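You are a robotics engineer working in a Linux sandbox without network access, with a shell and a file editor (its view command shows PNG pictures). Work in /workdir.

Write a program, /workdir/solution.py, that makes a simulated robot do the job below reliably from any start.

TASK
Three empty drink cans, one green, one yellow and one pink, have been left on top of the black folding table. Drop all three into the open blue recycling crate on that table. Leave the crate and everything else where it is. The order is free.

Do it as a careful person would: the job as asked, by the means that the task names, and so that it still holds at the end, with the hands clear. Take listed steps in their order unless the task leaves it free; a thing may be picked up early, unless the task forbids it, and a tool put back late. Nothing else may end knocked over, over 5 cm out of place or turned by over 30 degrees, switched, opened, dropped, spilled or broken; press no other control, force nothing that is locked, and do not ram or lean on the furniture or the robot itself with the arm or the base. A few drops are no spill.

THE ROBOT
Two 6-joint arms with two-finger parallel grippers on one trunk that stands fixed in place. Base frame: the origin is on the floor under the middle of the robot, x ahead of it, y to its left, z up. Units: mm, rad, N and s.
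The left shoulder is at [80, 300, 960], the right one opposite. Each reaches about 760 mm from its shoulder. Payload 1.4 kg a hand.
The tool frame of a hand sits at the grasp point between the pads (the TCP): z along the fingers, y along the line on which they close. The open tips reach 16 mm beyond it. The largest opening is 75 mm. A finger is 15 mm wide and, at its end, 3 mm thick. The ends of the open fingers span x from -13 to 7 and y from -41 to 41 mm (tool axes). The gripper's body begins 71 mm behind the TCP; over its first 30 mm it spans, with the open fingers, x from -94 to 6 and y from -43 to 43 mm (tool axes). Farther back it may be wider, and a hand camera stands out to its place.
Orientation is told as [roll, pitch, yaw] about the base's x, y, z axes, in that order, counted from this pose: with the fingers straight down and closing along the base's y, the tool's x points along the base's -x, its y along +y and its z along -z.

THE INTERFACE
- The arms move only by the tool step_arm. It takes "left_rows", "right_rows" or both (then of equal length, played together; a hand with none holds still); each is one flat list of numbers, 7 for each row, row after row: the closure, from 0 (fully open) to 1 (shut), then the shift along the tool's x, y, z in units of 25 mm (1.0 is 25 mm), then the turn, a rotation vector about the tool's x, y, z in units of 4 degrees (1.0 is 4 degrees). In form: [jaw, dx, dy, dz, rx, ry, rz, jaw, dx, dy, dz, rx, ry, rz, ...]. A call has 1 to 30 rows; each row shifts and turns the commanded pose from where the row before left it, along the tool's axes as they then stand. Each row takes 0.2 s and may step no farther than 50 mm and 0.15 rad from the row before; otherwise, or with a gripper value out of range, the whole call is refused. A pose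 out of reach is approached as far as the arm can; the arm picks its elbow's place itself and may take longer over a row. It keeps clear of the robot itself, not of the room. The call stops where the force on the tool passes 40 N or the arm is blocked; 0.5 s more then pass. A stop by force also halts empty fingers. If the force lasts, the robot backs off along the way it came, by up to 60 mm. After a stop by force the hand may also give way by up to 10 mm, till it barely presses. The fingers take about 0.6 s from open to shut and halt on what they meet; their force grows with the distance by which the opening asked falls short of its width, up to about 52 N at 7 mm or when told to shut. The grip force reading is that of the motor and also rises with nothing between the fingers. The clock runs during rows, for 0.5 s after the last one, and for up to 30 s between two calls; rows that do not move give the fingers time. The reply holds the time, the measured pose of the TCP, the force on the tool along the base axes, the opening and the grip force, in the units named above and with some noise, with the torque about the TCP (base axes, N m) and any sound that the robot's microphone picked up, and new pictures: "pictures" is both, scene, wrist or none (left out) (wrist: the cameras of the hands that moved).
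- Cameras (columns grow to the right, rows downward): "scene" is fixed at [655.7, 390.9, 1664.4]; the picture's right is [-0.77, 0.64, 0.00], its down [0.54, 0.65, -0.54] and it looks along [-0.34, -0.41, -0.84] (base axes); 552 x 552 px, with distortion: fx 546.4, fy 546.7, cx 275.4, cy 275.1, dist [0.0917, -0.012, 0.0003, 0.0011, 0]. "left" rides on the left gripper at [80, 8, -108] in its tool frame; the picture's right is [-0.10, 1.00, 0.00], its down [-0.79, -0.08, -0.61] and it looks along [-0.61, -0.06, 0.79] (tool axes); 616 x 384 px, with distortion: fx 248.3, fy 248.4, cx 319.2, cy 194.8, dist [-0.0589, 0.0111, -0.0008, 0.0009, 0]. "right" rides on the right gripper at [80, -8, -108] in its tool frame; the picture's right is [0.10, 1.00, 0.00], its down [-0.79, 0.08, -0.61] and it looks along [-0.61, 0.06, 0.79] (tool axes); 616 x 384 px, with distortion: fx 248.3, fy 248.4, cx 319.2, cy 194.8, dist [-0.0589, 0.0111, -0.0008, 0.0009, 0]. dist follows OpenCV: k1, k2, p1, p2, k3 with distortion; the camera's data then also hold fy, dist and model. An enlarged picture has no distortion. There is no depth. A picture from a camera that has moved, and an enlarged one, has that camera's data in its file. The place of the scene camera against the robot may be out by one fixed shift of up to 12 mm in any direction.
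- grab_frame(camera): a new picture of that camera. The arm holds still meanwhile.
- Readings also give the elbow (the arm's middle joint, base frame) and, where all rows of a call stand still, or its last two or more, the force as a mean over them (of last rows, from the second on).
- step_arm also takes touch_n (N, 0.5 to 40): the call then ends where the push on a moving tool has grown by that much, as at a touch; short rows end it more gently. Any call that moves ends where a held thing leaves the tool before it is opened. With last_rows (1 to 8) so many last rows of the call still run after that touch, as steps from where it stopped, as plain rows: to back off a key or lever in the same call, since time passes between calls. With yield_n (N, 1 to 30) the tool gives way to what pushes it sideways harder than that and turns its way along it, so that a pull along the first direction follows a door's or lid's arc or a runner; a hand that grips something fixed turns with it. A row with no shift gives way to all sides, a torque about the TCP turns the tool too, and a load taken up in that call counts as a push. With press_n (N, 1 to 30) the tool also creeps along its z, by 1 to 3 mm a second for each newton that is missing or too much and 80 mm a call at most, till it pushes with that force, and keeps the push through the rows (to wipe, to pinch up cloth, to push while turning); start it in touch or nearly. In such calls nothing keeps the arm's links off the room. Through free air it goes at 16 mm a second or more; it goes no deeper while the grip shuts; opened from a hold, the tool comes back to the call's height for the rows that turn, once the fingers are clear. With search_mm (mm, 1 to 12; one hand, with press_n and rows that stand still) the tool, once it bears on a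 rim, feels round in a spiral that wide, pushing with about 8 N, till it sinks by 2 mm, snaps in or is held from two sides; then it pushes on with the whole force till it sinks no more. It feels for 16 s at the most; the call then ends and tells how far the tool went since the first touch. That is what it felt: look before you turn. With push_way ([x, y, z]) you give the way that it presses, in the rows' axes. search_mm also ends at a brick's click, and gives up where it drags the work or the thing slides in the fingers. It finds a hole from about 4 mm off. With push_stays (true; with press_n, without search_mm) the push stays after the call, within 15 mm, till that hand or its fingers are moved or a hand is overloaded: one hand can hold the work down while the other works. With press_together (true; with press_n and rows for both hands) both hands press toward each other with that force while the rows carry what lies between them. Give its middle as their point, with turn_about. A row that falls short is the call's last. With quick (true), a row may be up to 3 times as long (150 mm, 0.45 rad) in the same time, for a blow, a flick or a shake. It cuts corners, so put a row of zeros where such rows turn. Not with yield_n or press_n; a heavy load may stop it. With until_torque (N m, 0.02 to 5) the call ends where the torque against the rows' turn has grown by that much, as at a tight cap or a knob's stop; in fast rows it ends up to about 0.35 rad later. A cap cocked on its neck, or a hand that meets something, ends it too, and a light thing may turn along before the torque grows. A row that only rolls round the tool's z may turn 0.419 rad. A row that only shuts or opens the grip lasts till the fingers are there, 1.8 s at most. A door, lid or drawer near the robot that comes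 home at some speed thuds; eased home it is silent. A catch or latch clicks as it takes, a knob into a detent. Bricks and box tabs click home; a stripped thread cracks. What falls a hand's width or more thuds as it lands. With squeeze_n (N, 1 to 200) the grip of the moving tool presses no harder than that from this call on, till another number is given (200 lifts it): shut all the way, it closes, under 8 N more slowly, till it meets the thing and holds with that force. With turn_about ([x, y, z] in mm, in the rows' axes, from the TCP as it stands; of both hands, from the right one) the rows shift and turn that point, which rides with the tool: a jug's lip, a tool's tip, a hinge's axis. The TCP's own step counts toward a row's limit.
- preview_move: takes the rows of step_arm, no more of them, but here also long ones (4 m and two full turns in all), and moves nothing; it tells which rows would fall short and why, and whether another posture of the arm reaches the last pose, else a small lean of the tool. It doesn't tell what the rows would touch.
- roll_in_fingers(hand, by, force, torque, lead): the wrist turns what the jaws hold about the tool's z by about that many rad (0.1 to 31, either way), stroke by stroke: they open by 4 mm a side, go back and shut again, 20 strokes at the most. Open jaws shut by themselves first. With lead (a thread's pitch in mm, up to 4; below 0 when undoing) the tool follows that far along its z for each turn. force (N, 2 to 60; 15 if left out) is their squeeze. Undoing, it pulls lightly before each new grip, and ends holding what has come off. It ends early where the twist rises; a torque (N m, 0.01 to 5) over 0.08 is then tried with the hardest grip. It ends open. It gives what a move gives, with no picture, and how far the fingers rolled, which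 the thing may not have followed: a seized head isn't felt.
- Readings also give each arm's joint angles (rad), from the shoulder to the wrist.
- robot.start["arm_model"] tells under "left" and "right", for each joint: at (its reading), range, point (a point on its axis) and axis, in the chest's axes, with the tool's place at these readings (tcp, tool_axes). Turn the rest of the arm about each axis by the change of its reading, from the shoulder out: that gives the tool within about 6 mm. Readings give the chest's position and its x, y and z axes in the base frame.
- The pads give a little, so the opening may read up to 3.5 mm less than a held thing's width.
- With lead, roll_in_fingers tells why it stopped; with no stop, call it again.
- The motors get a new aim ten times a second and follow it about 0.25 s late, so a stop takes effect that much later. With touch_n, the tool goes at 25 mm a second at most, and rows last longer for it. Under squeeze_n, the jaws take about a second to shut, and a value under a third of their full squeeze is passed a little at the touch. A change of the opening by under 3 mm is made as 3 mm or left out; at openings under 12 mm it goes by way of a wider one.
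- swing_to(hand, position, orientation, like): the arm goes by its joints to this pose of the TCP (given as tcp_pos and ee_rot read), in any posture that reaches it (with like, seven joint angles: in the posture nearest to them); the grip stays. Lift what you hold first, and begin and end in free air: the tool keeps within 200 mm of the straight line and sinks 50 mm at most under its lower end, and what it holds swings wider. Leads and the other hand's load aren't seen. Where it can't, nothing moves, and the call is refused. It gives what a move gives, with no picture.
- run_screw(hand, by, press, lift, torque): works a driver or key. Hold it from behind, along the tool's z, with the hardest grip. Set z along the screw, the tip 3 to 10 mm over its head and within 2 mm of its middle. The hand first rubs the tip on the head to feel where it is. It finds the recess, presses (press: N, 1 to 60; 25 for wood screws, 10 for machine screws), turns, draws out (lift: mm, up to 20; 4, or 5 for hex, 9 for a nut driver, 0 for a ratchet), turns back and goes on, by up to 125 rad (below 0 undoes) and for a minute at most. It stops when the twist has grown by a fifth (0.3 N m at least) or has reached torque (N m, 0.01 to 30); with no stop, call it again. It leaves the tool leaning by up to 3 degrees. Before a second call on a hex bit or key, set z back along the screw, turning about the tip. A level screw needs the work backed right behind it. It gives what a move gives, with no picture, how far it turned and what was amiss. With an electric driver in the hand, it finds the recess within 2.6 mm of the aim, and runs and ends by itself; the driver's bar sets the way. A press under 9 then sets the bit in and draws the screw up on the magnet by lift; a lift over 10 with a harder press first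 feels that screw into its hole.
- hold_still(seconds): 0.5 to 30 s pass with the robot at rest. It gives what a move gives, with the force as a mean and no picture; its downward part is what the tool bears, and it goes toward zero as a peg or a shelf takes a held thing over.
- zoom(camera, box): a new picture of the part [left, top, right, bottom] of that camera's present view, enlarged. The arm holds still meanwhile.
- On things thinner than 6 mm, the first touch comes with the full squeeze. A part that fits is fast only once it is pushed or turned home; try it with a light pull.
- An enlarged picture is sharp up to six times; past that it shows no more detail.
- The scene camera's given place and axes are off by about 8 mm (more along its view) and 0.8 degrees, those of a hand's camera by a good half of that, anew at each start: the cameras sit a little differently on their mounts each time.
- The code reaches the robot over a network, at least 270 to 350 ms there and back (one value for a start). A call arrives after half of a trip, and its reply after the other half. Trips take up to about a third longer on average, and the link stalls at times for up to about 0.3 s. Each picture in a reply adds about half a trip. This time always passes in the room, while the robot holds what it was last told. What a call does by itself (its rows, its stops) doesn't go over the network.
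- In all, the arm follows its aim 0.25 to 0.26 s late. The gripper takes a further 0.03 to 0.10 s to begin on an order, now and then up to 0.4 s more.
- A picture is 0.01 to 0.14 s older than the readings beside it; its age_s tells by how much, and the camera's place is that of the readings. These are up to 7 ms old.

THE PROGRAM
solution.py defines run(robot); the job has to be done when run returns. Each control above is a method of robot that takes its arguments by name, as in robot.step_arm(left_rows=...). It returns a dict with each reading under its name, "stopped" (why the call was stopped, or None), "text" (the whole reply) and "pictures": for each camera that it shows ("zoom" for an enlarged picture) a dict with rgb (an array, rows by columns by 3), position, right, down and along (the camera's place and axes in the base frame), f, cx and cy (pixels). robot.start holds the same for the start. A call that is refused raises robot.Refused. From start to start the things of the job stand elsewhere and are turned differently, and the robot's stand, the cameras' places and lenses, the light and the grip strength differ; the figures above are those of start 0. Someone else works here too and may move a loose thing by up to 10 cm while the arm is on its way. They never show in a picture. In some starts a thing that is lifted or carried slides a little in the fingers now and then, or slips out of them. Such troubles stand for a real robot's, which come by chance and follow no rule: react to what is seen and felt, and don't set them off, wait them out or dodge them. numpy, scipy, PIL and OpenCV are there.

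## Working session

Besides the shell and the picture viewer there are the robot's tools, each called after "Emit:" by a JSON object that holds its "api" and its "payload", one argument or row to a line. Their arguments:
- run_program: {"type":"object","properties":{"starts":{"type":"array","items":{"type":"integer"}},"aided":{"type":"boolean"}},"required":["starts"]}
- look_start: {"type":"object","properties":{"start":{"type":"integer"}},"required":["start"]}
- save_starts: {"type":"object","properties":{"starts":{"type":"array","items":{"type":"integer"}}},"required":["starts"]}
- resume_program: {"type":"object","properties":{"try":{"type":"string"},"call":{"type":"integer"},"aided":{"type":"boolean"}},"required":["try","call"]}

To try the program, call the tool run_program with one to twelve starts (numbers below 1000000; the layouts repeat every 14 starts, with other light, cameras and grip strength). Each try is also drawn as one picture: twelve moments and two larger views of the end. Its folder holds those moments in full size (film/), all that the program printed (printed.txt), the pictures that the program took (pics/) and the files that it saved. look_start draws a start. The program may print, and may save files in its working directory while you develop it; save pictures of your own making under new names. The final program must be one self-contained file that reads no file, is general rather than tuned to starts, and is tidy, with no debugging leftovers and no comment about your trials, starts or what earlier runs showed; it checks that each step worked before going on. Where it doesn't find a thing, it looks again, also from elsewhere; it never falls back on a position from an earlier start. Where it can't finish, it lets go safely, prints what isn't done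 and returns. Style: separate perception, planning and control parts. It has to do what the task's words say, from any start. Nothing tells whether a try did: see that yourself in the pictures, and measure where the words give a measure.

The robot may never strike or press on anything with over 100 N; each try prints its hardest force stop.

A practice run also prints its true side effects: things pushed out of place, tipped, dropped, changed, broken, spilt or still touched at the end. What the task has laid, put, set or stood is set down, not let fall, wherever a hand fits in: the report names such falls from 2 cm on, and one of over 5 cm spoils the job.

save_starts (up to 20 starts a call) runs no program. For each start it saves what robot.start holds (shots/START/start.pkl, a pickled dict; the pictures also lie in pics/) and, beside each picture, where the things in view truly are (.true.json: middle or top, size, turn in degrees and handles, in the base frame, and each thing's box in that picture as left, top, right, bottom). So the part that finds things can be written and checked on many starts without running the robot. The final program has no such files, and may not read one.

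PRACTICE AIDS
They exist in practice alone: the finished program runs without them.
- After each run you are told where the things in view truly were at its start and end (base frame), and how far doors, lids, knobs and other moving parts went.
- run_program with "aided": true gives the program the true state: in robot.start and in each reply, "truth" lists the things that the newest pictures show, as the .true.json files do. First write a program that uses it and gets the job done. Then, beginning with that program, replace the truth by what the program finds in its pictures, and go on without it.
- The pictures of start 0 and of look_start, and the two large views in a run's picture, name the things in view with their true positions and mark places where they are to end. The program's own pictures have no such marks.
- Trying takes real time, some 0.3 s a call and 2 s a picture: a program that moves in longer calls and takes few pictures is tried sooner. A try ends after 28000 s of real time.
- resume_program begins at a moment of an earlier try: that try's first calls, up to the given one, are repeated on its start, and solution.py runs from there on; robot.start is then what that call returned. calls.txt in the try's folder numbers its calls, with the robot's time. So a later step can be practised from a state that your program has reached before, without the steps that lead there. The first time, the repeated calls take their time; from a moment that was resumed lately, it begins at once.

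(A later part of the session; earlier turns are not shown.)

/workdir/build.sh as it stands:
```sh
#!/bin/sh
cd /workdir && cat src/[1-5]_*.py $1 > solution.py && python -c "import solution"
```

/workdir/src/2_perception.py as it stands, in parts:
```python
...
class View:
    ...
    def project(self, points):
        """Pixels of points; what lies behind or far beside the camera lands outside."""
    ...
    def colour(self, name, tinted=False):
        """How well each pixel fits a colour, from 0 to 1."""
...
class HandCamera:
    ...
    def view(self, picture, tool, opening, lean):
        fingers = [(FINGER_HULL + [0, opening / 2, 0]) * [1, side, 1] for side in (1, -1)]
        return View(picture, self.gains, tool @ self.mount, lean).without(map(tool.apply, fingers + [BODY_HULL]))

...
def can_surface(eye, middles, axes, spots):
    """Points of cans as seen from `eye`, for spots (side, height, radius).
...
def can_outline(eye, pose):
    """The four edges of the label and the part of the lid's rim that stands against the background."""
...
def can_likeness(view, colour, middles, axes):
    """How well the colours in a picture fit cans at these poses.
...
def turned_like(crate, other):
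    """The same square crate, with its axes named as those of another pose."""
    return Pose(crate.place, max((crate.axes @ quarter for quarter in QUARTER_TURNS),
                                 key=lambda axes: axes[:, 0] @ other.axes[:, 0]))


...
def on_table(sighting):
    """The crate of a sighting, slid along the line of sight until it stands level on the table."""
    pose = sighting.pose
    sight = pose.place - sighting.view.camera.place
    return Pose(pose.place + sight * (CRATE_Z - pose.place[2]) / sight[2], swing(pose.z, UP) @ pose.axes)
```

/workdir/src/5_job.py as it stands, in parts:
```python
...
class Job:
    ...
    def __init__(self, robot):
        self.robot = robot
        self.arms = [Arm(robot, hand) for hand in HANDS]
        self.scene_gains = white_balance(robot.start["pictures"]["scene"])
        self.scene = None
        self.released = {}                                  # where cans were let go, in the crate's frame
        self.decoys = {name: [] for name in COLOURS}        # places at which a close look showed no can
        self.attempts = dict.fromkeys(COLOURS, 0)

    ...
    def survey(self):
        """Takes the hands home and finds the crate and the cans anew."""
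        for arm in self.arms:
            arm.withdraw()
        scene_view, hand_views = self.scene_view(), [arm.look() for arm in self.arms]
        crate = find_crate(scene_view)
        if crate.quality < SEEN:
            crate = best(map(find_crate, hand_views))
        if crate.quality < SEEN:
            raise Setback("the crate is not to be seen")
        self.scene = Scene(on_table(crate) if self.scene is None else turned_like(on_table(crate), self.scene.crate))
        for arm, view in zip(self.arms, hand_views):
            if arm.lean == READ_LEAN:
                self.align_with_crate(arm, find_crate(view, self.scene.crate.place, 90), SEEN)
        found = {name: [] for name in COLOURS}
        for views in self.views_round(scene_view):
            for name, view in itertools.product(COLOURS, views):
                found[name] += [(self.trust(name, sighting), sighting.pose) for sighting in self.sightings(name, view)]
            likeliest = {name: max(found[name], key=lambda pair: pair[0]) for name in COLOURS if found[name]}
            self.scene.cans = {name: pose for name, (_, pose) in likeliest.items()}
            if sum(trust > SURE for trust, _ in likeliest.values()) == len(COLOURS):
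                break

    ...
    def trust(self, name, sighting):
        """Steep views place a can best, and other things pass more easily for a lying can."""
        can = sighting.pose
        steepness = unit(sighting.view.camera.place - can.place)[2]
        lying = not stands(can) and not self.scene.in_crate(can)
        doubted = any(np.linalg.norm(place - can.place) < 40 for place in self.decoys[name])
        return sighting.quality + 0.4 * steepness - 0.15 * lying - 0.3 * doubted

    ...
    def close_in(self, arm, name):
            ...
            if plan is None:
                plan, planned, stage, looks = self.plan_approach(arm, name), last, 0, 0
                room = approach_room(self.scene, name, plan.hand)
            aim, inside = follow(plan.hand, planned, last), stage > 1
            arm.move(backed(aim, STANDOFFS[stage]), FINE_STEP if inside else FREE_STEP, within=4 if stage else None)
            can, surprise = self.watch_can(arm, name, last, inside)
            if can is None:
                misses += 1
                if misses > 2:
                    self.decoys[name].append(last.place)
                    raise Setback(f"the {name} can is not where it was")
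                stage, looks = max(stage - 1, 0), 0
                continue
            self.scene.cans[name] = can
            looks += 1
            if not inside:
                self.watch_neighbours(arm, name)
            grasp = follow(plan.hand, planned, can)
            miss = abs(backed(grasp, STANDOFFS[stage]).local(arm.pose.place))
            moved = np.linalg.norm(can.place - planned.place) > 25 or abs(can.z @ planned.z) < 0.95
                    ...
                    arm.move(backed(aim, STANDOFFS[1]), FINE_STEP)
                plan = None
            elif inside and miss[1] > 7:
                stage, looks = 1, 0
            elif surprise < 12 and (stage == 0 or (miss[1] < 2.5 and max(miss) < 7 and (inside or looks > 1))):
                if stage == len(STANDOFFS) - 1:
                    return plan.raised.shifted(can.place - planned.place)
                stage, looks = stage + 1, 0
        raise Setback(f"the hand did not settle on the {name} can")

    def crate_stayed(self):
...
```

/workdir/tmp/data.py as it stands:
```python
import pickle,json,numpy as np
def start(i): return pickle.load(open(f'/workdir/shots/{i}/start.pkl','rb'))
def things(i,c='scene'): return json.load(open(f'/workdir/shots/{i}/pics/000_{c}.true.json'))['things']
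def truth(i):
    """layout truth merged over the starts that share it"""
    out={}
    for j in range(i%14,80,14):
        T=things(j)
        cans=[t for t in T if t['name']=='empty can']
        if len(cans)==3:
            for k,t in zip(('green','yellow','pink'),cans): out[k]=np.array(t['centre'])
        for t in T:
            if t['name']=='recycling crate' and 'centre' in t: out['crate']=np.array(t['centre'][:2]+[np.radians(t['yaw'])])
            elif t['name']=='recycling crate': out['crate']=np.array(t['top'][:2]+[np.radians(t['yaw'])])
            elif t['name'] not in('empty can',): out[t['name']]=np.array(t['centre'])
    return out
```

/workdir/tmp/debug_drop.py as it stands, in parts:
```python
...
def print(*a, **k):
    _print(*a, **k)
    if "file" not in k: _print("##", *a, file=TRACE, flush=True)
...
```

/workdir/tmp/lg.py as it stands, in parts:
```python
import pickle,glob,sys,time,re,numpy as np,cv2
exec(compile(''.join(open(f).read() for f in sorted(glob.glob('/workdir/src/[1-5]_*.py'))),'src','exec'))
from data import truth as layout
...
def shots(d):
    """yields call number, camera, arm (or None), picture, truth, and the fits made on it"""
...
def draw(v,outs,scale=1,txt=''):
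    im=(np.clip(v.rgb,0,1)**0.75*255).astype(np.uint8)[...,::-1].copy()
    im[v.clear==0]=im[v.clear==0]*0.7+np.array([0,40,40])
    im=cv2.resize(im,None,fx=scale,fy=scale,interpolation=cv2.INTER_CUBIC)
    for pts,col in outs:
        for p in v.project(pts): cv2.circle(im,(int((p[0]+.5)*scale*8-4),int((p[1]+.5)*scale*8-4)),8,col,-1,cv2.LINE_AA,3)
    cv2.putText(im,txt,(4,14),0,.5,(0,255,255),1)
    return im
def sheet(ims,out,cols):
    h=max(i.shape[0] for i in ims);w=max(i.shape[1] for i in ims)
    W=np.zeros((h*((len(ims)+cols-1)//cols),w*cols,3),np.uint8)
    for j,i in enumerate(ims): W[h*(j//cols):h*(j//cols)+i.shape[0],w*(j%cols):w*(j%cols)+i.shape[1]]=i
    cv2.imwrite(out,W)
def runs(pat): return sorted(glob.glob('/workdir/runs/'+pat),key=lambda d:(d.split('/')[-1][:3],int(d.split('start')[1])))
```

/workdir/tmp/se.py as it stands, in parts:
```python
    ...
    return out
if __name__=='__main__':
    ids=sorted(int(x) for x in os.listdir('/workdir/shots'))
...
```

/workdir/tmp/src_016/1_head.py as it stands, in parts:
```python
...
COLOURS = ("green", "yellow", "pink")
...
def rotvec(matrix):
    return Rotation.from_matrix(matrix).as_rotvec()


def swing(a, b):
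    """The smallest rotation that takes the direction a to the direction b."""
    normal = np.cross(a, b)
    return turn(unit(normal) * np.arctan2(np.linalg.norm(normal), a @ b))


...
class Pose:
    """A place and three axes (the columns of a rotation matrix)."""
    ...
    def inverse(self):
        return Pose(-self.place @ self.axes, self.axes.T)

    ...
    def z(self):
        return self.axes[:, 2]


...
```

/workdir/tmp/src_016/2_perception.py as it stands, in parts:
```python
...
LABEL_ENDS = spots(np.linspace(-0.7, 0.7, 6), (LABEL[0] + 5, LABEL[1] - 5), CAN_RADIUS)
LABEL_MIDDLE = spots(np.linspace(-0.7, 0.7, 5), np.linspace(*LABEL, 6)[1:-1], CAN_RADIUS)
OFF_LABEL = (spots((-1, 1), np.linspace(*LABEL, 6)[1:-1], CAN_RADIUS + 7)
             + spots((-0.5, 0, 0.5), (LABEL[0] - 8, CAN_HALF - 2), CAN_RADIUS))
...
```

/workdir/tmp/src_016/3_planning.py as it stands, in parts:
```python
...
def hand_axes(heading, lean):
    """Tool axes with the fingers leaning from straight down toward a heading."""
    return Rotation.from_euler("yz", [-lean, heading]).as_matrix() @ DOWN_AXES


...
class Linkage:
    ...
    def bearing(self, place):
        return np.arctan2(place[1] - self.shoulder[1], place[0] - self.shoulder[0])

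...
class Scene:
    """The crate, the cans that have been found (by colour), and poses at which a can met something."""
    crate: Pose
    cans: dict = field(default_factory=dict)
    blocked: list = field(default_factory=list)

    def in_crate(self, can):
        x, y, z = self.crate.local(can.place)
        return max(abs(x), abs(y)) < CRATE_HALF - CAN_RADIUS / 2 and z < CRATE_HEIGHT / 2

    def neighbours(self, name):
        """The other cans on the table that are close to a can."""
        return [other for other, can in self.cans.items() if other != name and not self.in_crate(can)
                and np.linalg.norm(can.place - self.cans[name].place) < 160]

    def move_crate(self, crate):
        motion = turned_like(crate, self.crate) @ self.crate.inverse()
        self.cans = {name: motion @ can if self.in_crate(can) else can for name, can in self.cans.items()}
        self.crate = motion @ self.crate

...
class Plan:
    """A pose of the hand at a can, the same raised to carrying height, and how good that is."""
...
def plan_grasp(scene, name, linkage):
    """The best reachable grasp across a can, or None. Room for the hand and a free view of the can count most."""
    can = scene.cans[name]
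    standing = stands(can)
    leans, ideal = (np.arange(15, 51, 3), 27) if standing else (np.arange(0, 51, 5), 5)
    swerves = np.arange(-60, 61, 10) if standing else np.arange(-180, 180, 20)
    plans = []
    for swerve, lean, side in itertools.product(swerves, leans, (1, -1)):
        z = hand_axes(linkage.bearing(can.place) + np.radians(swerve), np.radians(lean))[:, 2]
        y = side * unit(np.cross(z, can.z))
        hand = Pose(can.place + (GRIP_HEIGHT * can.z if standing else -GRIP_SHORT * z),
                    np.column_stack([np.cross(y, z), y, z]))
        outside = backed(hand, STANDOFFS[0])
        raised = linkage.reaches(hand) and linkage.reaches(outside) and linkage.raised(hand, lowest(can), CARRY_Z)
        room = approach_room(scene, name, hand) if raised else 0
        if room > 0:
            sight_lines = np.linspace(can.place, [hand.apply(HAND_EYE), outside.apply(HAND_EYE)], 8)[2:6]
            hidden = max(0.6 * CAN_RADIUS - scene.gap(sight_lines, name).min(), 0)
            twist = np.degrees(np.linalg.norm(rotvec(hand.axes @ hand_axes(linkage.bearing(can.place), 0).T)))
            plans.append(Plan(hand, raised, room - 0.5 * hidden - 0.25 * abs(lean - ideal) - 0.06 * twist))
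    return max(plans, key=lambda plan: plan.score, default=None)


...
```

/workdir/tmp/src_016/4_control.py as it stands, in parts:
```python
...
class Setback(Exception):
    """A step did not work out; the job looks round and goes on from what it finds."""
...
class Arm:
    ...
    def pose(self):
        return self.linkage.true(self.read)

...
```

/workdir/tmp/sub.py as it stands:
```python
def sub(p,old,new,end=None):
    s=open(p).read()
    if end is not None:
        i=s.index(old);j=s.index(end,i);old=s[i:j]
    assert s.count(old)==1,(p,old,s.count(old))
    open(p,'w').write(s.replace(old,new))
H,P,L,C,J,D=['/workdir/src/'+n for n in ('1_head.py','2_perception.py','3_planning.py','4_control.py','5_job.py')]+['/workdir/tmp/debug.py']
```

View /workdir/tmp/o.png

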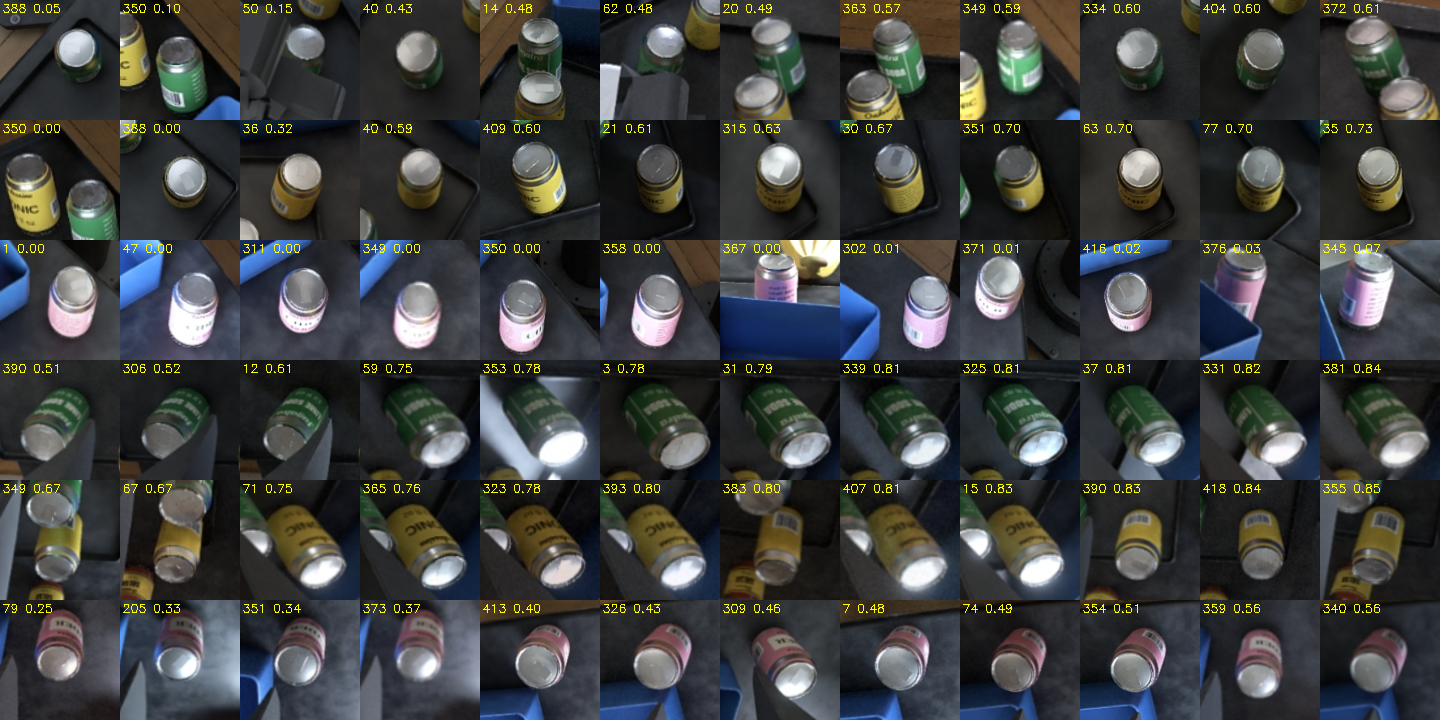

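```bash
cd /workdir/tmp && sed -i "s#glob.glob('/workdir/src/\[1-5\]_\*.py')#glob.glob(__import__('os').environ.get('SRC','/workdir/src')+'/[1-5]_*.py')#" lg.py && head -3 lg.py && cat > tr.py <<'EOF'
"""re-fit logged approach pictures: python tr.py OUT PATTERN..."""
from lg import *
import multiprocessing as mp
cv2.setNumThreads(1)
def replay(d):
    out=[]
    for n,c,arm,pic,tr,fits in shots(d):
        if not arm: continue
        for f in fits:
            if f['n']!=n or f['kind'] not in ('track','held'): continue
            name=f['extra'][0];last=Pose(*f['extra'][1])
            v=arm.camera.view(pic,Pose(*f['cam'])@arm.camera.mount.inverse(),arm.opening,f['lean'])
            s=(track_can if f['kind']=='track' else loose_can)(v,name,last)
            out.append(dict(d=d.split('/')[-1],n=n,kind=f['kind'],name=name,q=s.quality,step=s.pose.place-last.place,tilt=np.degrees(np.arccos(min(1,abs(s.pose.z@last.z)))),dist=np.linalg.norm(v.camera.place-s.pose.place),pose=(s.pose.place,s.pose.axes)))
    return out
def report(S):
    pc=lambda a,q:np.percentile(a,q).round(2).tolist()
    for kind in ('track','held'):
        for name in COLOURS:
            R=[r for r in S if r['kind']==kind and r['name']==name and np.linalg.norm(r['step'])<40]
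            C=[r for r in R if r['dist']<230]
            print(kind,name,len(R),'q',pc([r['q'] for r in R],(0,1,3,10,50)),'close step',pc([np.linalg.norm(r['step']) for r in C],(50,90,97,100)),'tilt',pc([r['tilt'] for r in C],(50,90,97,100)))
if __name__=='__main__':
    ds=[d for p in sys.argv[2:] for d in runs(p)]
    with mp.Pool(2) as P: S=sum(P.map(replay,ds),[])
    pickle.dump(S,open(sys.argv[1]+'.pkl','wb'));report(S)
EOF
ls -d ../runs/*/log.pkl | cut -d/ -f3 | cut -c1-3 | uniq -c; time SRC=/workdir/tmp/src_016 python tr.py tr0 '010_*' '011_*'; time python tr.py tr1 '010_*' '011_*'
```

```text
import pickle,glob,sys,time,re,numpy as np,cv2
exec(compile(''.join(open(f).read() for f in sorted(glob.glob(__import__('os').environ.get('SRC','/workdir/src')+'/[1-5]_*.py'))),'src','exec'))
from data import truth as layout
      1 002
     12 006
      2 007
      2 008
     12 009
     12 010
     12 011
      6 012
      6 013
track green 162 q [0.33, 0.34, 0.42, 0.69, 0.86] close step [1.19, 4.43, 6.46, 12.2] tilt [0.24, 1.03, 4.66, 7.35]
track yellow 310 q [0.39, 0.5, 0.59, 0.63, 0.86] close step [1.77, 10.84, 17.73, 23.32] tilt [0.2, 10.47, 10.61, 13.34]
track pink 139 q [0.66, 0.67, 0.7, 0.73, 0.81] close step [0.93, 2.18, 2.44, 3.52] tilt [0.16, 0.34, 0.4, 0.42]
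held green 35 q [0.33, 0.33, 0.34, 0.39, 0.67] close step [3.81, 6.97, 9.66, 11.43] tilt [2.03, 5.03, 11.52, 16.76]
held yellow 74 q [0.49, 0.5, 0.55, 0.63, 0.71] close step [1.33, 4.69, 5.05, 5.54] tilt [0.37, 2.48, 2.93, 3.49]
held pink 24 q [0.51, 0.52, 0.53, 0.56, 0.71] close step [2.33, 3.58, 4.25, 4.87] tilt [0.59, 2.09, 2.5, 2.93]
track green 162 q [0.35, 0.39, 0.46, 0.73, 0.87] close step [1.16, 4.23, 6.43, 12.4] tilt [0.27, 1.06, 3.62, 7.36]
track yellow 310 q [0.55, 0.61, 0.73, 0.8, 0.89] close step [1.8, 10.69, 17.59, 23.21] tilt [0.22, 10.43, 10.56, 13.28]
track pink 139 q [0.68, 0.7, 0.71, 0.75, 0.82] close step [0.99, 2.21, 2.48, 3.66] tilt [0.19, 0.34, 0.4, 0.43]
held green 35 q [0.35, 0.36, 0.37, 0.41, 0.7] close step [3.63, 5.74, 11.38, 13.59] tilt [1.75, 5.77, 6.93, 10.38]
held yellow 74 q [0.5, 0.54, 0.56, 0.6, 0.72] close step [1.7, 4.9, 5.55, 8.16] tilt [0.52, 2.53, 3.51, 4.83]
held pink 24 q [0.53, 0.53, 0.54, 0.59, 0.74] close step [2.4, 3.75, 4.77, 4.9] tilt [0.61, 2.19, 2.63, 3.11]
real	1m16.924s
user	2m12.358s
sys	0m5.460s

real	1m18.666s
user	2m17.072s
sys	0m5.403s
```

```bash
cd /workdir && python - <<'EOF'
import sys; sys.path.insert(0,'tmp')
from sub import *
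sub(H, '''def swing(a, b):''', '''def degrees_apart(axes, others):
    return np.degrees(np.linalg.norm(rotvec(axes @ others.T)))


def swing(a, b):''')
sub(L, '''    """The crate, the cans that have been found (by colour), and poses at which a can met something."""
    crate: Pose
    cans: dict = field(default_factory=dict)
    blocked: list = field(default_factory=list)
''', '''    """What is known of the things on the table."""
    crate: Pose
    lost: list = field(default_factory=list)        # colour, place and hand's axes of approaches that lost a can
    cans: dict = field(default_factory=dict)        # the poses of the cans that have been found, by colour
    blocked: list = field(default_factory=list)     # poses at which a held can met something
''')
sub(L, '''    def move_crate(self, crate):''', '''    def lost_from(self, name, can):
        """The hand's axes in those approaches to this place that lost sight of the can."""
        return [axes for other, place, axes in self.lost if other == name and np.linalg.norm(place - can.place) < 40]

    def move_crate(self, crate):''')
sub(L, '''    """The best reachable grasp across a can, or None. Room for the hand and a free view of the can count most."""
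''', '''    """The best reachable grasp across a can, or None.

    Room for the hand and a free view of the can count most. A side from which it was hard to see is avoided.
    """
''')
sub(L, '''            twist = np.degrees(np.linalg.norm(rotvec(hand.axes @ hand_axes(linkage.bearing(can.place), 0).T)))
            plans.append(Plan(hand, raised, room - 0.5 * hidden - 0.25 * abs(lean - ideal) - 0.06 * twist))
''', '''            tried = sum(max(45 - degrees_apart(hand.axes, axes), 0) for axes in scene.lost_from(name, can))
            twist = degrees_apart(hand.axes, hand_axes(linkage.bearing(can.place), 0))
            cost = 0.5 * hidden + 0.25 * tried + 0.25 * abs(lean - ideal) + 0.06 * twist
            plans.append(Plan(hand, raised, room - cost))
''')
sub(J, '''        self.released = {}                                  # where cans were let go, in the crate's frame
        self.decoys = {name: [] for name in COLOURS}        # places at which a close look showed no can
''', '''        self.released = {}                      # where cans were let go, in the crate's frame
''')
sub(J, '''        self.scene = Scene(on_table(crate) if self.scene is None else turned_like(on_table(crate), self.scene.crate))
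''', '''        before = self.scene or Scene(on_table(crate))
        self.scene = Scene(turned_like(on_table(crate), before.crate), before.lost)
''')
sub(J, '''        doubted = any(np.linalg.norm(place - can.place) < 40 for place in self.decoys[name])
''', '''        doubted = bool(self.scene.lost_from(name, can))
''')
sub(J, '''                if misses > 2:
                    self.decoys[name].append(last.place)
                    raise Setback(f"the {name} can is not where it was")
''', '''                if misses > 2:
                    break
''')
sub(J, '''        raise Setback(f"the hand did not settle on the {name} can")
''', '''        self.scene.lost.append((name, self.scene.cans[name].place, arm.pose.axes))
        raise Setback(f"the {arm.hand} hand could not keep the {name} can in sight")
''')
EOF
./build.sh tmp/debug.py; rm -f trace.txt; awk 'length > 120 {print FILENAME": "FNR": "length}' src/*.py
```

```text
(no output)
```

Emit:
{"api": "run_program", "payload": {
  "starts": [205,301,365,373,379,350,79,351,388,309,209,353],
  "aided": true
}}

```text
start 205: the program ran to its end; ended at 163 s after 94 calls; force stops 0; side effects: none; picture: runs/024_start205/film.png
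truly, at the start (base frame, mm): empty can middle [392.0, -226.0, 805.0], turned 17.0 degrees; recycling crate top [444.0, 22.0, 744.0], turned 157.0 degrees; empty can middle [515.0, -267.0, 805.0], turned 94.0 degrees; empty can middle [413.0, 266.0, 801.0], turned -138.0 degrees; recycling crate middle [444.0, 22.0, 790.0], turned 157.0 degrees; bunch of bananas middle [470.0, 480.0, 773.0], turned -90.0 degrees; tray middle [430.0, -357.0, 750.0], turned -90.0 degrees
truly, at the end (base frame, mm): empty can middle [470.0, -42.0, 805.0], turned 63.0 degrees; recycling crate top [444.0, 22.0, 744.0], turned 157.0 degrees; empty can middle [374.0, -9.0, 805.0], turned 131.0 degrees; empty can middle [411.0, 83.0, 805.0], turned -167.0 degrees; tray middle [430.0, -357.0, 750.0], turned -90.0 degrees; bunch of bananas middle [470.0, 480.0, 773.0], turned -90.0 degrees; recycling crate middle [444.0, 22.0, 790.0], turned 157.0 degrees
truly, parts that move: kitchen trash can lid turns from 0 (shut) to 94 (open) degrees: -0 at the start, -0 to -0 on the way, -0 at the end
All three cans are in the crate.

start 301: the program ran to its end; ended at 156 s after 88 calls; force stops 0; side effects: none; picture: runs/024_start301/film.png
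truly, at the start (base frame, mm): empty can middle [428.0, -271.0, 805.0], turned 93.0 degrees; recycling crate top [507.0, 64.0, 744.0], turned -2.0 degrees; empty can middle [573.0, -187.0, 805.0], turned 34.0 degrees; empty can middle [315.0, 235.0, 801.0], turned 133.0 degrees; bunch of bananas middle [470.0, 480.0, 773.0], turned -90.0 degrees; recycling crate middle [507.0, 64.0, 790.0], turned -2.0 degrees; tray middle [512.0, -320.0, 750.0], turned -90.0 degrees
truly, at the end (base frame, mm): empty can middle [445.0, 15.0, 805.0], turned 113.0 degrees; recycling crate top [507.0, 64.0, 744.0], turned -2.0 degrees; empty can middle [557.0, 1.0, 805.0], turned 55.0 degrees; empty can middle [443.0, 128.0, 805.0], turned 136.0 degrees; tray middle [512.0, -320.0, 750.0], turned -90.0 degrees; bunch of bananas middle [470.0, 480.0, 773.0], turned -90.0 degrees; recycling crate middle [507.0, 64.0, 790.0], turned -2.0 degrees
truly, parts that move: kitchen trash can lid turns from 0 (shut) to 94 (open) degrees: -0 at the start, -0 to -0 on the way, -0 at the end
All three cans are in the crate.

start 365: the program ran to its end; ended at 150 s after 88 calls; force stops 0; side effects: none; picture: runs/024_start365/film.png
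truly, at the start (base frame, mm): empty can middle [382.0, -311.0, 805.0], turned 4.0 degrees; recycling crate top [483.0, 44.0, 744.0], turned 169.0 degrees; empty can middle [409.0, -199.0, 805.0], turned -79.0 degrees; empty can middle [362.0, 249.0, 801.0], turned -120.0 degrees; tray middle [385.0, -320.0, 750.0], turned -90.0 degrees; bunch of bananas middle [470.0, 480.0, 773.0], turned -90.0 degrees; recycling crate middle [483.0, 44.0, 790.0], turned 169.0 degrees
truly, at the end (base frame, mm): empty can middle [422.0, 5.0, 805.0], turned 44.0 degrees; recycling crate top [483.0, 44.0, 744.0], turned 169.0 degrees; empty can middle [525.0, -17.0, 805.0], turned -67.0 degrees; empty can middle [430.0, 115.0, 805.0], turned -157.0 degrees; tray middle [385.0, -320.0, 750.0], turned -90.0 degrees; bunch of bananas middle [470.0, 480.0, 773.0], turned -90.0 degrees; recycling crate middle [483.0, 44.0, 790.0], turned 169.0 degrees
truly, parts that move: kitchen trash can lid turns from 0 (shut) to 94 (open) degrees: -0 at the start, -0 to -0 on the way, -0 at the end
All three cans are in the crate.

start 373: the program ran to its end; ended at 151 s after 86 calls; force stops 0; side effects: none; picture: runs/024_start373/film.png
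truly, at the start (base frame, mm): empty can middle [392.0, -226.0, 805.0], turned 17.0 degrees; recycling crate top [444.0, 22.0, 744.0], turned 157.0 degrees; empty can middle [515.0, -267.0, 805.0], turned 94.0 degrees; empty can middle [413.0, 266.0, 801.0], turned -138.0 degrees; bunch of bananas middle [470.0, 480.0, 773.0], turned -90.0 degrees; tray middle [430.0, -357.0, 750.0], turned -90.0 degrees; recycling crate middle [444.0, 22.0, 790.0], turned 157.0 degrees
truly, at the end (base frame, mm): empty can middle [479.0, -46.0, 805.0], turned 43.0 degrees; recycling crate top [444.0, 22.0, 744.0], turned 157.0 degrees; empty can middle [376.0, -2.0, 805.0], turned 132.0 degrees; empty can middle [415.0, 94.0, 805.0], turned 159.0 degrees; tray middle [430.0, -357.0, 750.0], turned -90.0 degrees; bunch of bananas middle [470.0, 480.0, 773.0], turned -90.0 degrees; recycling crate middle [444.0, 22.0, 790.0], turned 157.0 degrees
truly, parts that move: kitchen trash can lid turns from 0 (shut) to 94 (open) degrees: -0 at the start, -0 to -0 on the way, -0 at the end
All three cans are in the crate.

start 379: the program ran to its end; ended at 147 s after 91 calls; force stops 0; side effects: none; picture: runs/024_start379/film.png
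truly, at the start (base frame, mm): empty can middle [382.0, -311.0, 805.0], turned 4.0 degrees; recycling crate top [483.0, 44.0, 744.0], turned 169.0 degrees; empty can middle [409.0, -199.0, 805.0], turned -79.0 degrees; empty can middle [362.0, 249.0, 801.0], turned -120.0 degrees; tray middle [385.0, -320.0, 750.0], turned -90.0 degrees; bunch of bananas middle [470.0, 480.0, 773.0], turned -90.0 degrees; recycling crate middle [483.0, 44.0, 790.0], turned 169.0 degrees; jar middle [625.0, -300.0, 800.0], turned -90.0 degrees
truly, at the end (base frame, mm): empty can middle [409.0, -6.0, 805.0], turned 58.0 degrees; recycling crate top [483.0, 44.0, 744.0], turned 169.0 degrees; empty can middle [522.0, -20.0, 805.0], turned -57.0 degrees; empty can middle [446.0, 105.0, 805.0], turned -180.0 degrees; tray middle [385.0, -320.0, 750.0], turned -90.0 degrees; bunch of bananas middle [470.0, 480.0, 773.0], turned -90.0 degrees; recycling crate middle [483.0, 44.0, 790.0], turned 169.0 degrees
truly, parts that move: kitchen trash can lid turns from 0 (shut) to 94 (open) degrees: -0 at the start, -0 to -0 on the way, -0 at the end
All three cans are in the crate.

start 350: the program ran to its end; ended at 153 s after 90 calls; force stops 0; side effects: none; picture: runs/024_start350/film.png
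truly, at the start (base frame, mm): empty can middle [454.0, -212.0, 805.0], turned -13.0 degrees; recycling crate top [511.0, 35.0, 744.0], turned -71.0 degrees; empty can middle [500.0, -311.0, 805.0], turned 115.0 degrees; empty can middle [472.0, 281.0, 801.0], turned -153.0 degrees; bunch of bananas middle [570.0, 480.0, 773.0], turned -90.0 degrees; tray middle [499.0, -320.0, 750.0], turned -90.0 degrees; recycling crate middle [511.0, 35.0, 790.0], turned -71.0 degrees
truly, at the end (base frame, mm): empty can middle [473.0, -34.0, 805.0], turned 45.0 degrees; empty can middle [439.0, 74.0, 805.0], turned 112.0 degrees; empty can middle [546.0, 105.0, 805.0], turned -153.0 degrees; tray middle [499.0, -320.0, 750.0], turned -90.0 degrees
truly, parts that move: kitchen trash can lid turns from 0 (shut) to 94 (open) degrees: -0 at the start, -0 to -0 on the way, -0 at the end
All three cans are in the crate.

start 79: the program ran to its end; ended at 150 s after 90 calls; force stops 0; side effects: none; picture: runs/024_start79/film.png
truly, at the start (base frame, mm): empty can middle [392.0, -226.0, 805.0], turned 17.0 degrees; recycling crate top [444.0, 22.0, 744.0], turned 157.0 degrees; empty can middle [515.0, -267.0, 805.0], turned 94.0 degrees; empty can middle [413.0, 266.0, 801.0], turned -138.0 degrees; bunch of bananas middle [470.0, 480.0, 773.0], turned -90.0 degrees; tray middle [430.0, -357.0, 750.0], turned -90.0 degrees; recycling crate middle [444.0, 22.0, 790.0], turned 157.0 degrees
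truly, at the end (base frame, mm): empty can middle [469.0, -48.0, 805.0], turned 44.0 degrees; recycling crate top [444.0, 22.0, 744.0], turned 157.0 degrees; empty can middle [366.0, -6.0, 805.0], turned 114.0 degrees; empty can middle [414.0, 97.0, 805.0], turned 160.0 degrees; tray middle [430.0, -357.0, 750.0], turned -90.0 degrees; bunch of bananas middle [470.0, 480.0, 773.0], turned -90.0 degrees; recycling crate middle [444.0, 22.0, 790.0], turned 157.0 degrees
truly, parts that move: kitchen trash can lid turns from 0 (shut) to 94 (open) degrees: -0 at the start, -0 to -0 on the way, -0 at the end
All three cans are in the crate.

start 351: the program ran to its end; ended at 299 s after 176 calls; force stops 0; side effects: none; picture: runs/024_start351/film.png
truly, at the start (base frame, mm): empty can middle [382.0, -311.0, 805.0], turned 4.0 degrees; recycling crate top [483.0, 44.0, 744.0], turned 169.0 degrees; empty can middle [409.0, -199.0, 805.0], turned -79.0 degrees; empty can middle [362.0, 249.0, 801.0], turned -120.0 degrees; bunch of bananas middle [470.0, 480.0, 773.0], turned -90.0 degrees; tray middle [385.0, -320.0, 750.0], turned -90.0 degrees; recycling crate middle [483.0, 44.0, 790.0], turned 169.0 degrees
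truly, at the end (base frame, mm): empty can middle [407.0, 0.0, 805.0], turned 48.0 degrees; recycling crate top [483.0, 44.0, 744.0], turned 169.0 degrees; empty can middle [531.0, -33.0, 805.0], turned -59.0 degrees; empty can middle [436.0, 109.0, 805.0], turned -110.0 degrees; tray middle [385.0, -320.0, 750.0], turned -90.0 degrees; bunch of bananas middle [470.0, 480.0, 773.0], turned -90.0 degrees; recycling crate middle [483.0, 44.0, 790.0], turned 169.0 degrees
truly, parts that move: kitchen trash can lid turns from 0 (shut) to 94 (open) degrees: -0 at the start, -0 to -0 on the way, -0 at the end
Setback: the left hand could not keep the pink can in sight.
All three cans are in the crate.

start 388: the program ran to its end; ended at 162 s after 98 calls; force stops 0; side effects: none; picture: runs/024_start388/film.png
truly, at the start (base frame, mm): empty can middle [458.0, -229.0, 805.0], turned -52.0 degrees; recycling crate top [560.0, 27.0, 744.0], turned -177.0 degrees; empty can middle [586.0, -226.0, 805.0], turned 67.0 degrees; empty can middle [520.0, 224.0, 801.0], turned 16.0 degrees; recycling crate middle [560.0, 27.0, 790.0], turned -177.0 degrees; tray middle [530.0, -335.0, 750.0], turned -90.0 degrees
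truly, at the end (base frame, mm): empty can middle [502.0, -30.0, 805.0], turned -7.0 degrees; recycling crate top [560.0, 27.0, 744.0], turned -177.0 degrees; empty can middle [623.0, -15.0, 805.0], turned 96.0 degrees; empty can middle [494.0, 82.0, 805.0], turned 6.0 degrees; tray middle [530.0, -335.0, 750.0], turned -90.0 degrees
truly, parts that move: kitchen trash can lid turns from 0 (shut) to 94 (open) degrees: -0 at the start, -0 to -0 on the way, -0 at the end
All three cans are in the crate.

start 309: the program ran to its end; ended at 144 s after 84 calls; force stops 0; side effects: none; picture: runs/024_start309/film.png
truly, at the start (base frame, mm): empty can middle [382.0, -311.0, 805.0], turned 4.0 degrees; recycling crate top [483.0, 44.0, 744.0], turned 169.0 degrees; empty can middle [409.0, -199.0, 805.0], turned -79.0 degrees; empty can middle [362.0, 249.0, 801.0], turned -120.0 degrees; recycling crate middle [483.0, 44.0, 790.0], turned 169.0 degrees; tray middle [385.0, -320.0, 750.0], turned -90.0 degrees
truly, at the end (base frame, mm): empty can middle [412.0, 6.0, 805.0], turned 53.0 degrees; recycling crate top [483.0, 44.0, 744.0], turned 169.0 degrees; empty can middle [532.0, -21.0, 805.0], turned -54.0 degrees; empty can middle [443.0, 102.0, 805.0], turned -135.0 degrees; tray middle [385.0, -320.0, 750.0], turned -90.0 degrees; bunch of bananas middle [470.0, 480.0, 773.0], turned -90.0 degrees; recycling crate middle [483.0, 44.0, 790.0], turned 169.0 degrees
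truly, parts that move: kitchen trash can lid turns from 0 (shut) to 94 (open) degrees: -0 at the start, -0 to -0 on the way, -0 at the end
All three cans are in the crate.

start 209: the program ran to its end; ended at 163 s after 98 calls; force stops 0; side effects: none; picture: runs/024_start209/film.png
truly, at the start (base frame, mm): empty can middle [452.0, -275.0, 805.0], turned 70.0 degrees; recycling crate top [533.0, 19.0, 744.0], turned -164.0 degrees; empty can middle [558.0, -273.0, 805.0], turned 140.0 degrees; empty can middle [535.0, 252.0, 801.0], turned 161.0 degrees; bunch of bananas middle [570.0, 430.0, 773.0], turned -90.0 degrees; tray middle [530.0, -331.0, 750.0], turned -90.0 degrees; recycling crate middle [533.0, 19.0, 790.0], turned -164.0 degrees
truly, at the end (base frame, mm): empty can middle [489.0, -43.0, 805.0], turned 135.0 degrees; recycling crate top [533.0, 19.0, 744.0], turned -164.0 degrees; empty can middle [462.0, 53.0, 805.0], turned 157.0 degrees; empty can middle [567.0, 85.0, 805.0], turned 136.0 degrees; tray middle [530.0, -331.0, 750.0], turned -90.0 degrees
truly, parts that move: kitchen trash can lid turns from 0 (shut) to 94 (open) degrees: -0 at the start, -0 to -0 on the way, -0 at the end
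All three cans are in the crate.

start 353: the program ran to its end; ended at 153 s after 89 calls; force stops 0; side effects: none; picture: runs/024_start353/film.png
truly, at the start (base frame, mm): empty can middle [399.0, -209.0, 805.0], turned -82.0 degrees; recycling crate top [480.0, 71.0, 744.0], turned 84.0 degrees; empty can middle [564.0, -190.0, 805.0], turned 35.0 degrees; empty can middle [460.0, 281.0, 801.0], turned 148.0 degrees; recycling crate middle [480.0, 71.0, 790.0], turned 84.0 degrees; tray middle [480.0, -270.0, 750.0], turned -90.0 degrees
truly, at the end (base frame, mm): empty can middle [417.0, 22.0, 805.0], turned -50.0 degrees; recycling crate top [480.0, 71.0, 744.0], turned 84.0 degrees; empty can middle [528.0, 7.0, 805.0], turned 60.0 degrees; empty can middle [420.0, 129.0, 805.0], turned 109.0 degrees; tray middle [480.0, -270.0, 750.0], turned -90.0 degrees; recycling crate middle [480.0, 71.0, 790.0], turned 84.0 degrees
truly, parts that move: kitchen trash can lid turns from 0 (shut) to 94 (open) degrees: -0 at the start, -0 to -0 on the way, -0 at the end
All three cans are in the crate.
```

```bash
cd /workdir && grep -v "seen\|crate left\|crate right" runs/024_start351/trace.txt | cut -c1-190 | head -70; echo ======; grep "pink\|##" runs/024_start205/trace.txt | grep -v seen | cut -c1-170; cat tmp/v5.py
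```

```text
[5 4.2] scene: crate [480.5  45.2 790. ] {'green': ([388.0, -317.0, 777.0], 1.0, False), 'yellow': ([408.0, -207.0, 789.0], 1.0, False), 'pink': ([349.0, 251.0, 808.0], 1.0, False)}
[5 4.2] CHOOSE ('left', 'pink')
[7 11.9]   track pink q 0.72 [348.5 250.6 806.1] d [-0.1 -0.5 -2.2] axis [-0.1 -0.4 57.3]
[11 16.9]   track pink q 0.74 [427.  236.7 800.9] d [ 78.5 -13.9  -2.1] axis [-0.  -0.1 57.3]
[13 22.7]   held pink q 0.50 d [  0.1  -2.9 -16. ] axis [ 2.4  7.2 56.8] [ 2.4 -0.5 57.2]
[13 22.7]   track pink q 0.50 [430.9 230.2 814. ] d [ 3.9 -6.5 11. ] axis [ 2.4 -0.5 57.2]
[15 24.7]   held pink q 0.41 d [ 1.3  0.9 -0.5] axis [-2.8 -2.9 57.2] [ 0.  -0.7 57.3]
[15 24.7]   track pink q 0.41 [430.5 226.7 798.7] d [-0.4 -3.5 -4.3] axis [ 0.  -0.7 57.3]
[17 26.9]   held pink q 0.38 d [-0.6  0.9 -1.5] axis [ 2.8 -0.5 57.2] [ 0.1  1.2 57.3]
[17 26.9]   track pink q 0.36 [430.  226.7 790. ] d [ -0.5  -0.  -13. ] axis [ 0.1  1.2 57.3]
[19 29.1]   held pink q 0.36 d [ 0.2 -0.1 -8.1] axis [-0.3  1.7 57.3] [-0.7  0.7 57.3]
[19 29.1]   track pink q 0.44 [430.4 227.7 800.3] d [-0.1  1.  -2.7] axis [-0.7  0.7 57.3]
[22 32.7]   held pink q 0.13 d [  3.6   2.  -13.4] axis [-11.8  -1.7  56. ] [-5.6  1.9 57. ]
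[22 32.7]   track pink q 0.11 [429.1 234.  800.9] d [-1.3  6.3 -2.1] axis [-5.6  1.9 57. ]
[24 34.8]   held pink q 0.37 d [-0.2  1.3 -2.6] axis [ 0.1 -1.6 57.3] [-0.3  0.7 57.3]
[24 34.8]   track pink q 0.37 [429.3 230.5 794.9] d [-1.1  2.8 -8.1] axis [-0.3  0.7 57.3]
## Setback: the left hand could not keep the pink can in sight.
[43 72.9] scene: crate [480.5  45.2 790. ] {'green': ([390.0, -319.0, 776.0], 1.0, False), 'yellow': ([406.0, -202.0, 797.0], 1.0, False), 'pink': ([436.0, 236.0, 803.0], 1.0, False)}
[43 72.9] CHOOSE ('right', 'green')
[45 76.5]   track green q 0.97 [ 388.8 -329.6  779.6] d [ -0.8 -10.8   3.8] axis [-3.5 -3.  57.1]
[45 76.5]   track yellow q 0.96 [ 410.4 -217.9  807.4] d [  4.8 -15.6  10.3] axis [-1.5 -1.2 57.3]
[47 78.9]   track green q 0.92 [ 388.6 -326.6  804. ] d [-0.1  3.   1. ] axis [-1.2 -1.4 57.3]
[47 78.9]   track yellow q 0.98 [ 410.1 -214.9  805.8] d [-0.3  3.  -1.6] axis [-0.9 -0.9 57.3]
[50 82.5]   track green q 0.98 [ 388.  -330.3  801.5] d [-0.6 -3.7 -1.5] axis [-0.3 -0.4 57.3]
[50 82.5]   track yellow q 0.94 [ 410.  -218.2  804.6] d [-0.1 -3.3 -1.2] axis [-0.7 -0.3 57.3]
[52 84.5]   track green q 0.95 [ 388.  -330.6  803.2] d [ 0.  -0.3  0.2] axis [-0.2 -0.2 57.3]
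[52 84.5]   track yellow q 0.97 [ 410.2 -218.3  803.8] d [ 0.2 -0.1 -0.8] axis [-0.5 -0.1 57.3]
[54 86.9]   track green q 0.96 [ 387.4 -331.8  802.4] d [-0.6 -1.2 -0.6] axis [-0.3  0.1 57.3]
[56 89.3]   track green q 0.81 [ 387.5 -332.3  802.3] d [ 0.1 -0.4 -0.7] axis [-0.1 -0.1 57.3]
[56 89.3]   in place [12.4 -1.9 21.3] lean 27 shift [  2.7 -20.3 -10.3] skew [-1.4  4.  -5.2]
[57 91.8]   grip 63.0 10.6
[59 95.5]   release green [-60.  60. -40.] at [410.9  -3.3 812.2] lean 25 score 20.8
[61 101.0]   held green q 0.87 d [ 1.2  3.1 -3. ] axis [ 1.8  2.3 57.2] [ 0.6  1.1 57.3]
[62 101.0]   release green [-60.  60. -40.] at [410.9  -3.3 813.1] lean 25 score 33.8
[65 112.0]   lowered [-0.5 -0.7 -2.7] 63.0 True
[102 178.7] scene: crate [480.4  45.2 790. ] {'green': ([410.0, -4.0, 807.0], 1.0, True), 'yellow': ([406.0, -203.0, 800.0], 1.0, False), 'pink': ([425.0, 239.0, 808.0], 1.0, False)}
[102 178.7] CHOOSE ('right', 'yellow')
[104 181.4]   track yellow q 0.95 [ 412.4 -213.   808.5] d [  6.5 -10.1   8. ] axis [-0.7 -0.4 57.3]
[106 183.2]   track yellow q 0.94 [ 413.8 -216.1  802.1] d [ 1.4 -3.1 -0.9] axis [-0.1  0.  57.3]
[109 186.4]   track yellow q 0.95 [ 414.3 -216.6  801.5] d [ 0.4 -0.5 -1.5] axis [-0.2  0.1 57.3]
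[111 188.2]   track yellow q 0.95 [ 414.6 -216.6  803. ] d [ 0.3 -0.1 -0. ] axis [-0.1  0.  57.3]
[113 190.6]   track yellow q 0.97 [ 414.7 -216.7  802.2] d [ 0.1 -0.1 -0.8] axis [-0.   0.1 57.3]
[115 192.9]   track yellow q 0.91 [ 415.3 -216.6  802.2] d [ 0.6  0.1 -0.8] axis [-0.2  0.1 57.3]
[115 192.9]   in place [ 6.8  0.1 22.7] lean 25 shift [  5.6 -24.4 -10.5] skew [-1.   4.7 -4.5]
[116 195.5]   grip 64.3 9.5
[118 199.2]   release yellow [-60. -60. -40.] at [529.  -24.4 811.2] lean 25 score 24.2
[120 203.7]   held yellow q 0.83 d [-0.  -0.3 -1.1] axis [-5.7 -2.4 57. ] [-6.1 -2.8 56.9]
[121 203.7]   release yellow [-60. -60. -40.] at [529.  -24.4 811.3] lean 25 score 32.6
[124 214.5]   lowered [ 0.8 -0.4 -0.3] 64.3 True
[146 254.0] scene: crate [480.3  44.8 790. ] {'green': ([410.0, -4.0, 807.0], 1.0, True), 'yellow': ([528.0, -27.0, 806.0], 1.0, True), 'pink': ([435.0, 235.0, 803.0], 1.0, False)}
[146 254.0] CHOOSE ('left', 'pink')
[148 258.3]   track pink q 0.72 [433.5 247.7 796.9] d [-2.  12.2 -5.9] axis [-1.9 -1.8 57.2]
[150 260.1]   track pink q 0.80 [434.1 248.  801.8] d [ 0.7  0.3 -1.2] axis [-0.7 -1.  57.3]
[153 263.3]   track pink q 0.83 [432.6 242.8 802.3] d [-1.6 -5.3 -0.7] axis [-0.1 -0.1 57.3]
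[155 265.1]   track pink q 0.77 [432.6 242.4 803. ] d [ 0.  -0.4  0. ] axis [-0.1  0.1 57.3]
[158 268.8]   track pink q 0.69 [432.4 241.1 802.3] d [-0.2 -1.3 -0.7] axis [-0.2 -0.  57.3]
[160 271.1]   track pink q 0.84 [432.2 240.3 802.9] d [-0.2 -0.8 -0.1] axis [-0.1  0.2 57.3]
[160 271.1]   in place [12.8 -2.5 23.4] lean 27 shift [-11.7   9.   -2.8] skew [ 2.3  2.4 -4.1]
[161 273.5]   grip 64.3 6.4
[163 277.2]   release pink [ 60.  60. -40.] at [431.9 114.4 812.2] lean 25 score 28.5
[165 280.7]   held pink q 0.57 d [2.6 0.1 0. ] axis [ 0.7 -2.6 57.2] [ 0.3 -1.8 57.3]
[166 280.7]   release pink [ 60.  60. -40.] at [431.9 114.4 812.6] lean 25 score 32.3
[169 291.2]   lowered [-2.3 -0.2 -2.5] 64.3 True
[176 297.8] scene: crate [480.3  44.8 790. ] {'green': ([410.0, -4.0, 807.0], 1.0, True), 'yellow': ([530.0, -25.0, 805.0], 1.0, True), 'pink': ([436.0, 105.0, 812.0], 1.0, True)}
## All three cans are in the crate.
======
[5 4.4] scene: crate [442.8  30.8 790. ] {'green': ([377.0, -235.0, 818.0], 1.0, False), 'yellow': ([499.0, -273.0, 817.0], 1.0, False), 'pink': ([406.0, 277.0, 799.0], 1
[35 59.1] scene: crate [442.7  30.7 790. ] {'green': ([468.0, -33.0, 802.0], 1.0, True), 'yellow': ([498.0, -274.0, 818.0], 1.0, False), 'pink': ([406.0, 276.0, 798.0], 1
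[35 59.1] CHOOSE ('left', 'pink')
[37 66.7]   held pink q 0.56 d [ 0. -0. -0.] axis [-0.6 -0.  57.3] [-0.6  0.  57.3]
[37 66.7]   track pink q 0.55 [403.1 280.  800.2] d [-2.8  3.9  2.4] axis [-0.6  0.  57.3]
[41 72.0]   track pink q 0.61 [403.  279.  801.4] d [-0.1 -1.  -1.6] axis [-0.  -0.  57.3]
[43 74.2]   held pink q 0.55 d [-0. -0.  0.] axis [-0.1  0.1 57.3] [-0.1  0.1 57.3]
[43 74.2]   track pink q 0.57 [402.9 278.6 803.1] d [-0.1 -0.4  0.1] axis [-0.1  0.1 57.3]
[46 78.5]   held pink q 0.54 d [0. 0. 0.] axis [-0.1 -0.2 57.3] [-0.1 -0.2 57.3]
[46 78.5]   track pink q 0.53 [402.8 278.7 802.1] d [-0.   0.1 -0.9] axis [-0.1 -0.2 57.3]
[48 81.4]   held pink q 0.52 d [ 1.   0.1 -1.1] axis [ 2.7 -0.4 57.2] [ 1.9 -0.2 57.3]
[48 81.4]   track pink q 0.55 [405.7 278.7 799. ] d [ 2.9 -0.  -4. ] axis [ 1.9 -0.2 57.3]
[51 88.5]   release pink [ 50.  60. -40.] at [407.5 100.4 812. ] lean 25 score 25.6
[53 92.7]   held pink q 0.49 d [-0.6 -0.1 -0.7] axis [ 2.5 -1.6 57.2] [ 0.5 -1.4 57.3]
[54 92.7]   release pink [ 50.  60. -40.] at [407.5 100.4 811.9] lean 30 score 32.3
[64 110.3] scene: crate [442.7  30.7 790. ] {'green': ([467.0, -33.0, 802.0], 1.0, True), 'yellow': ([498.0, -274.0, 820.0], 1.0, False), 'pink': ([408.0, 91.0, 802.0], 1
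[94 160.9] scene: crate [442.7  30.6 790. ] {'green': ([468.0, -33.0, 803.0], 1.0, True), 'yellow': ([372.0, 0.0, 802.0], 1.0, True), 'pink': ([408.0, 91.0, 802.0], 1.0, 
## All three cans are in the crate.
from lg import *
ims=[]
for a in sys.argv[1:]:
  d,ns=a.split(':');ns=[int(x) for x in ns.split(',')]
  for n,c,arm,pic,tr,fits in shots('../runs/'+d):
    if n in ns:
        if arm:
            fs=[f for f in fits if f['n']==n and f['kind'] in('track','held')]
            v=arm.view();outs=[];q=0
            if fs:
                f=([f for f in fs if f['kind']=='track']+fs)[0];clear=v.clear
                v=View(pic,Pose(*f['cam']));v.clear=clear;outs=[(can_outline(v.camera.place,Pose(*f['pose']))[0],(0,0,255))];q=f['q']
            im=draw(v,outs,1.2)[0:420,150:620]
        else: im=draw(View(pic),[],1)[60:480,40:510]
        cv2.putText(im,f"{d[-7:]} {n} {q if arm else 0:.2f}",(4,14),0,.5,(0,255,255),1);ims.append(im)
sheet(ims,'o.png',4)
```

```bash
cd /workdir/tmp && cat > v6.py <<'EOF'
from lg import *
ims=[]
for a in sys.argv[1:]:
  d,ns=a.split(':');ns=[int(x) for x in ns.split(',')]
  for n,c,arm,pic,tr,fits in shots('../runs/'+d):
    if n in ns and arm:
        fs=[f for f in fits if f['n']==n and f['kind'] in('track','held')]
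        f=([f for f in fs if f['kind']=='track']+fs)[0];name=f['extra'][0]
        v=arm.camera.view(pic,Pose(*f['cam'])@arm.camera.mount.inverse(),arm.opening,f['lean'])
        s=(track_can if f['kind']=='track' else loose_can)(v,name,Pose(*f['extra'][1]));col=v.colour(name)
        u=v.project(s.pose.place);h=int(min(150,100*v.focal[0]/np.linalg.norm(s.pose.place-v.camera.place)))
        im=draw(v,[(can_outline(v.camera.place,s.pose)[0],(0,255,0))],2)
        m=cv2.resize(np.dstack([v.pale*110,v.pale*110,col*255]).astype(np.uint8),None,fx=2,fy=2)
        for p in v.project(can_surface(v.camera.place,s.pose.place,s.pose.z,LABEL_ENDS+LABEL_MIDDLE+OFF_LABEL)[0]): cv2.circle(m,(int(p[0]*2),int(p[1]*2)),2,(255,255,255),-1)
        cut=lambda x:cv2.resize(cv2.getRectSubPix(x,(4*h,4*h),(float(u[0]*2),float(max(u[1]*2,2*h)))),(360,360))
        im=np.vstack([cut(im),cut(m)]);cv2.putText(im,f"{d[-7:]} {n} {s.quality:.2f} like {can_likeness(v,col,s.pose.place,s.pose.z):.2f}",(4,14),0,.5,(0,255,255),1);ims.append(im)
sheet(ims,'o.png',4)
EOF
python v6.py 024_start351:11,13,17,22 024_start205:37,43,46,48
```

```text
(no output)
```

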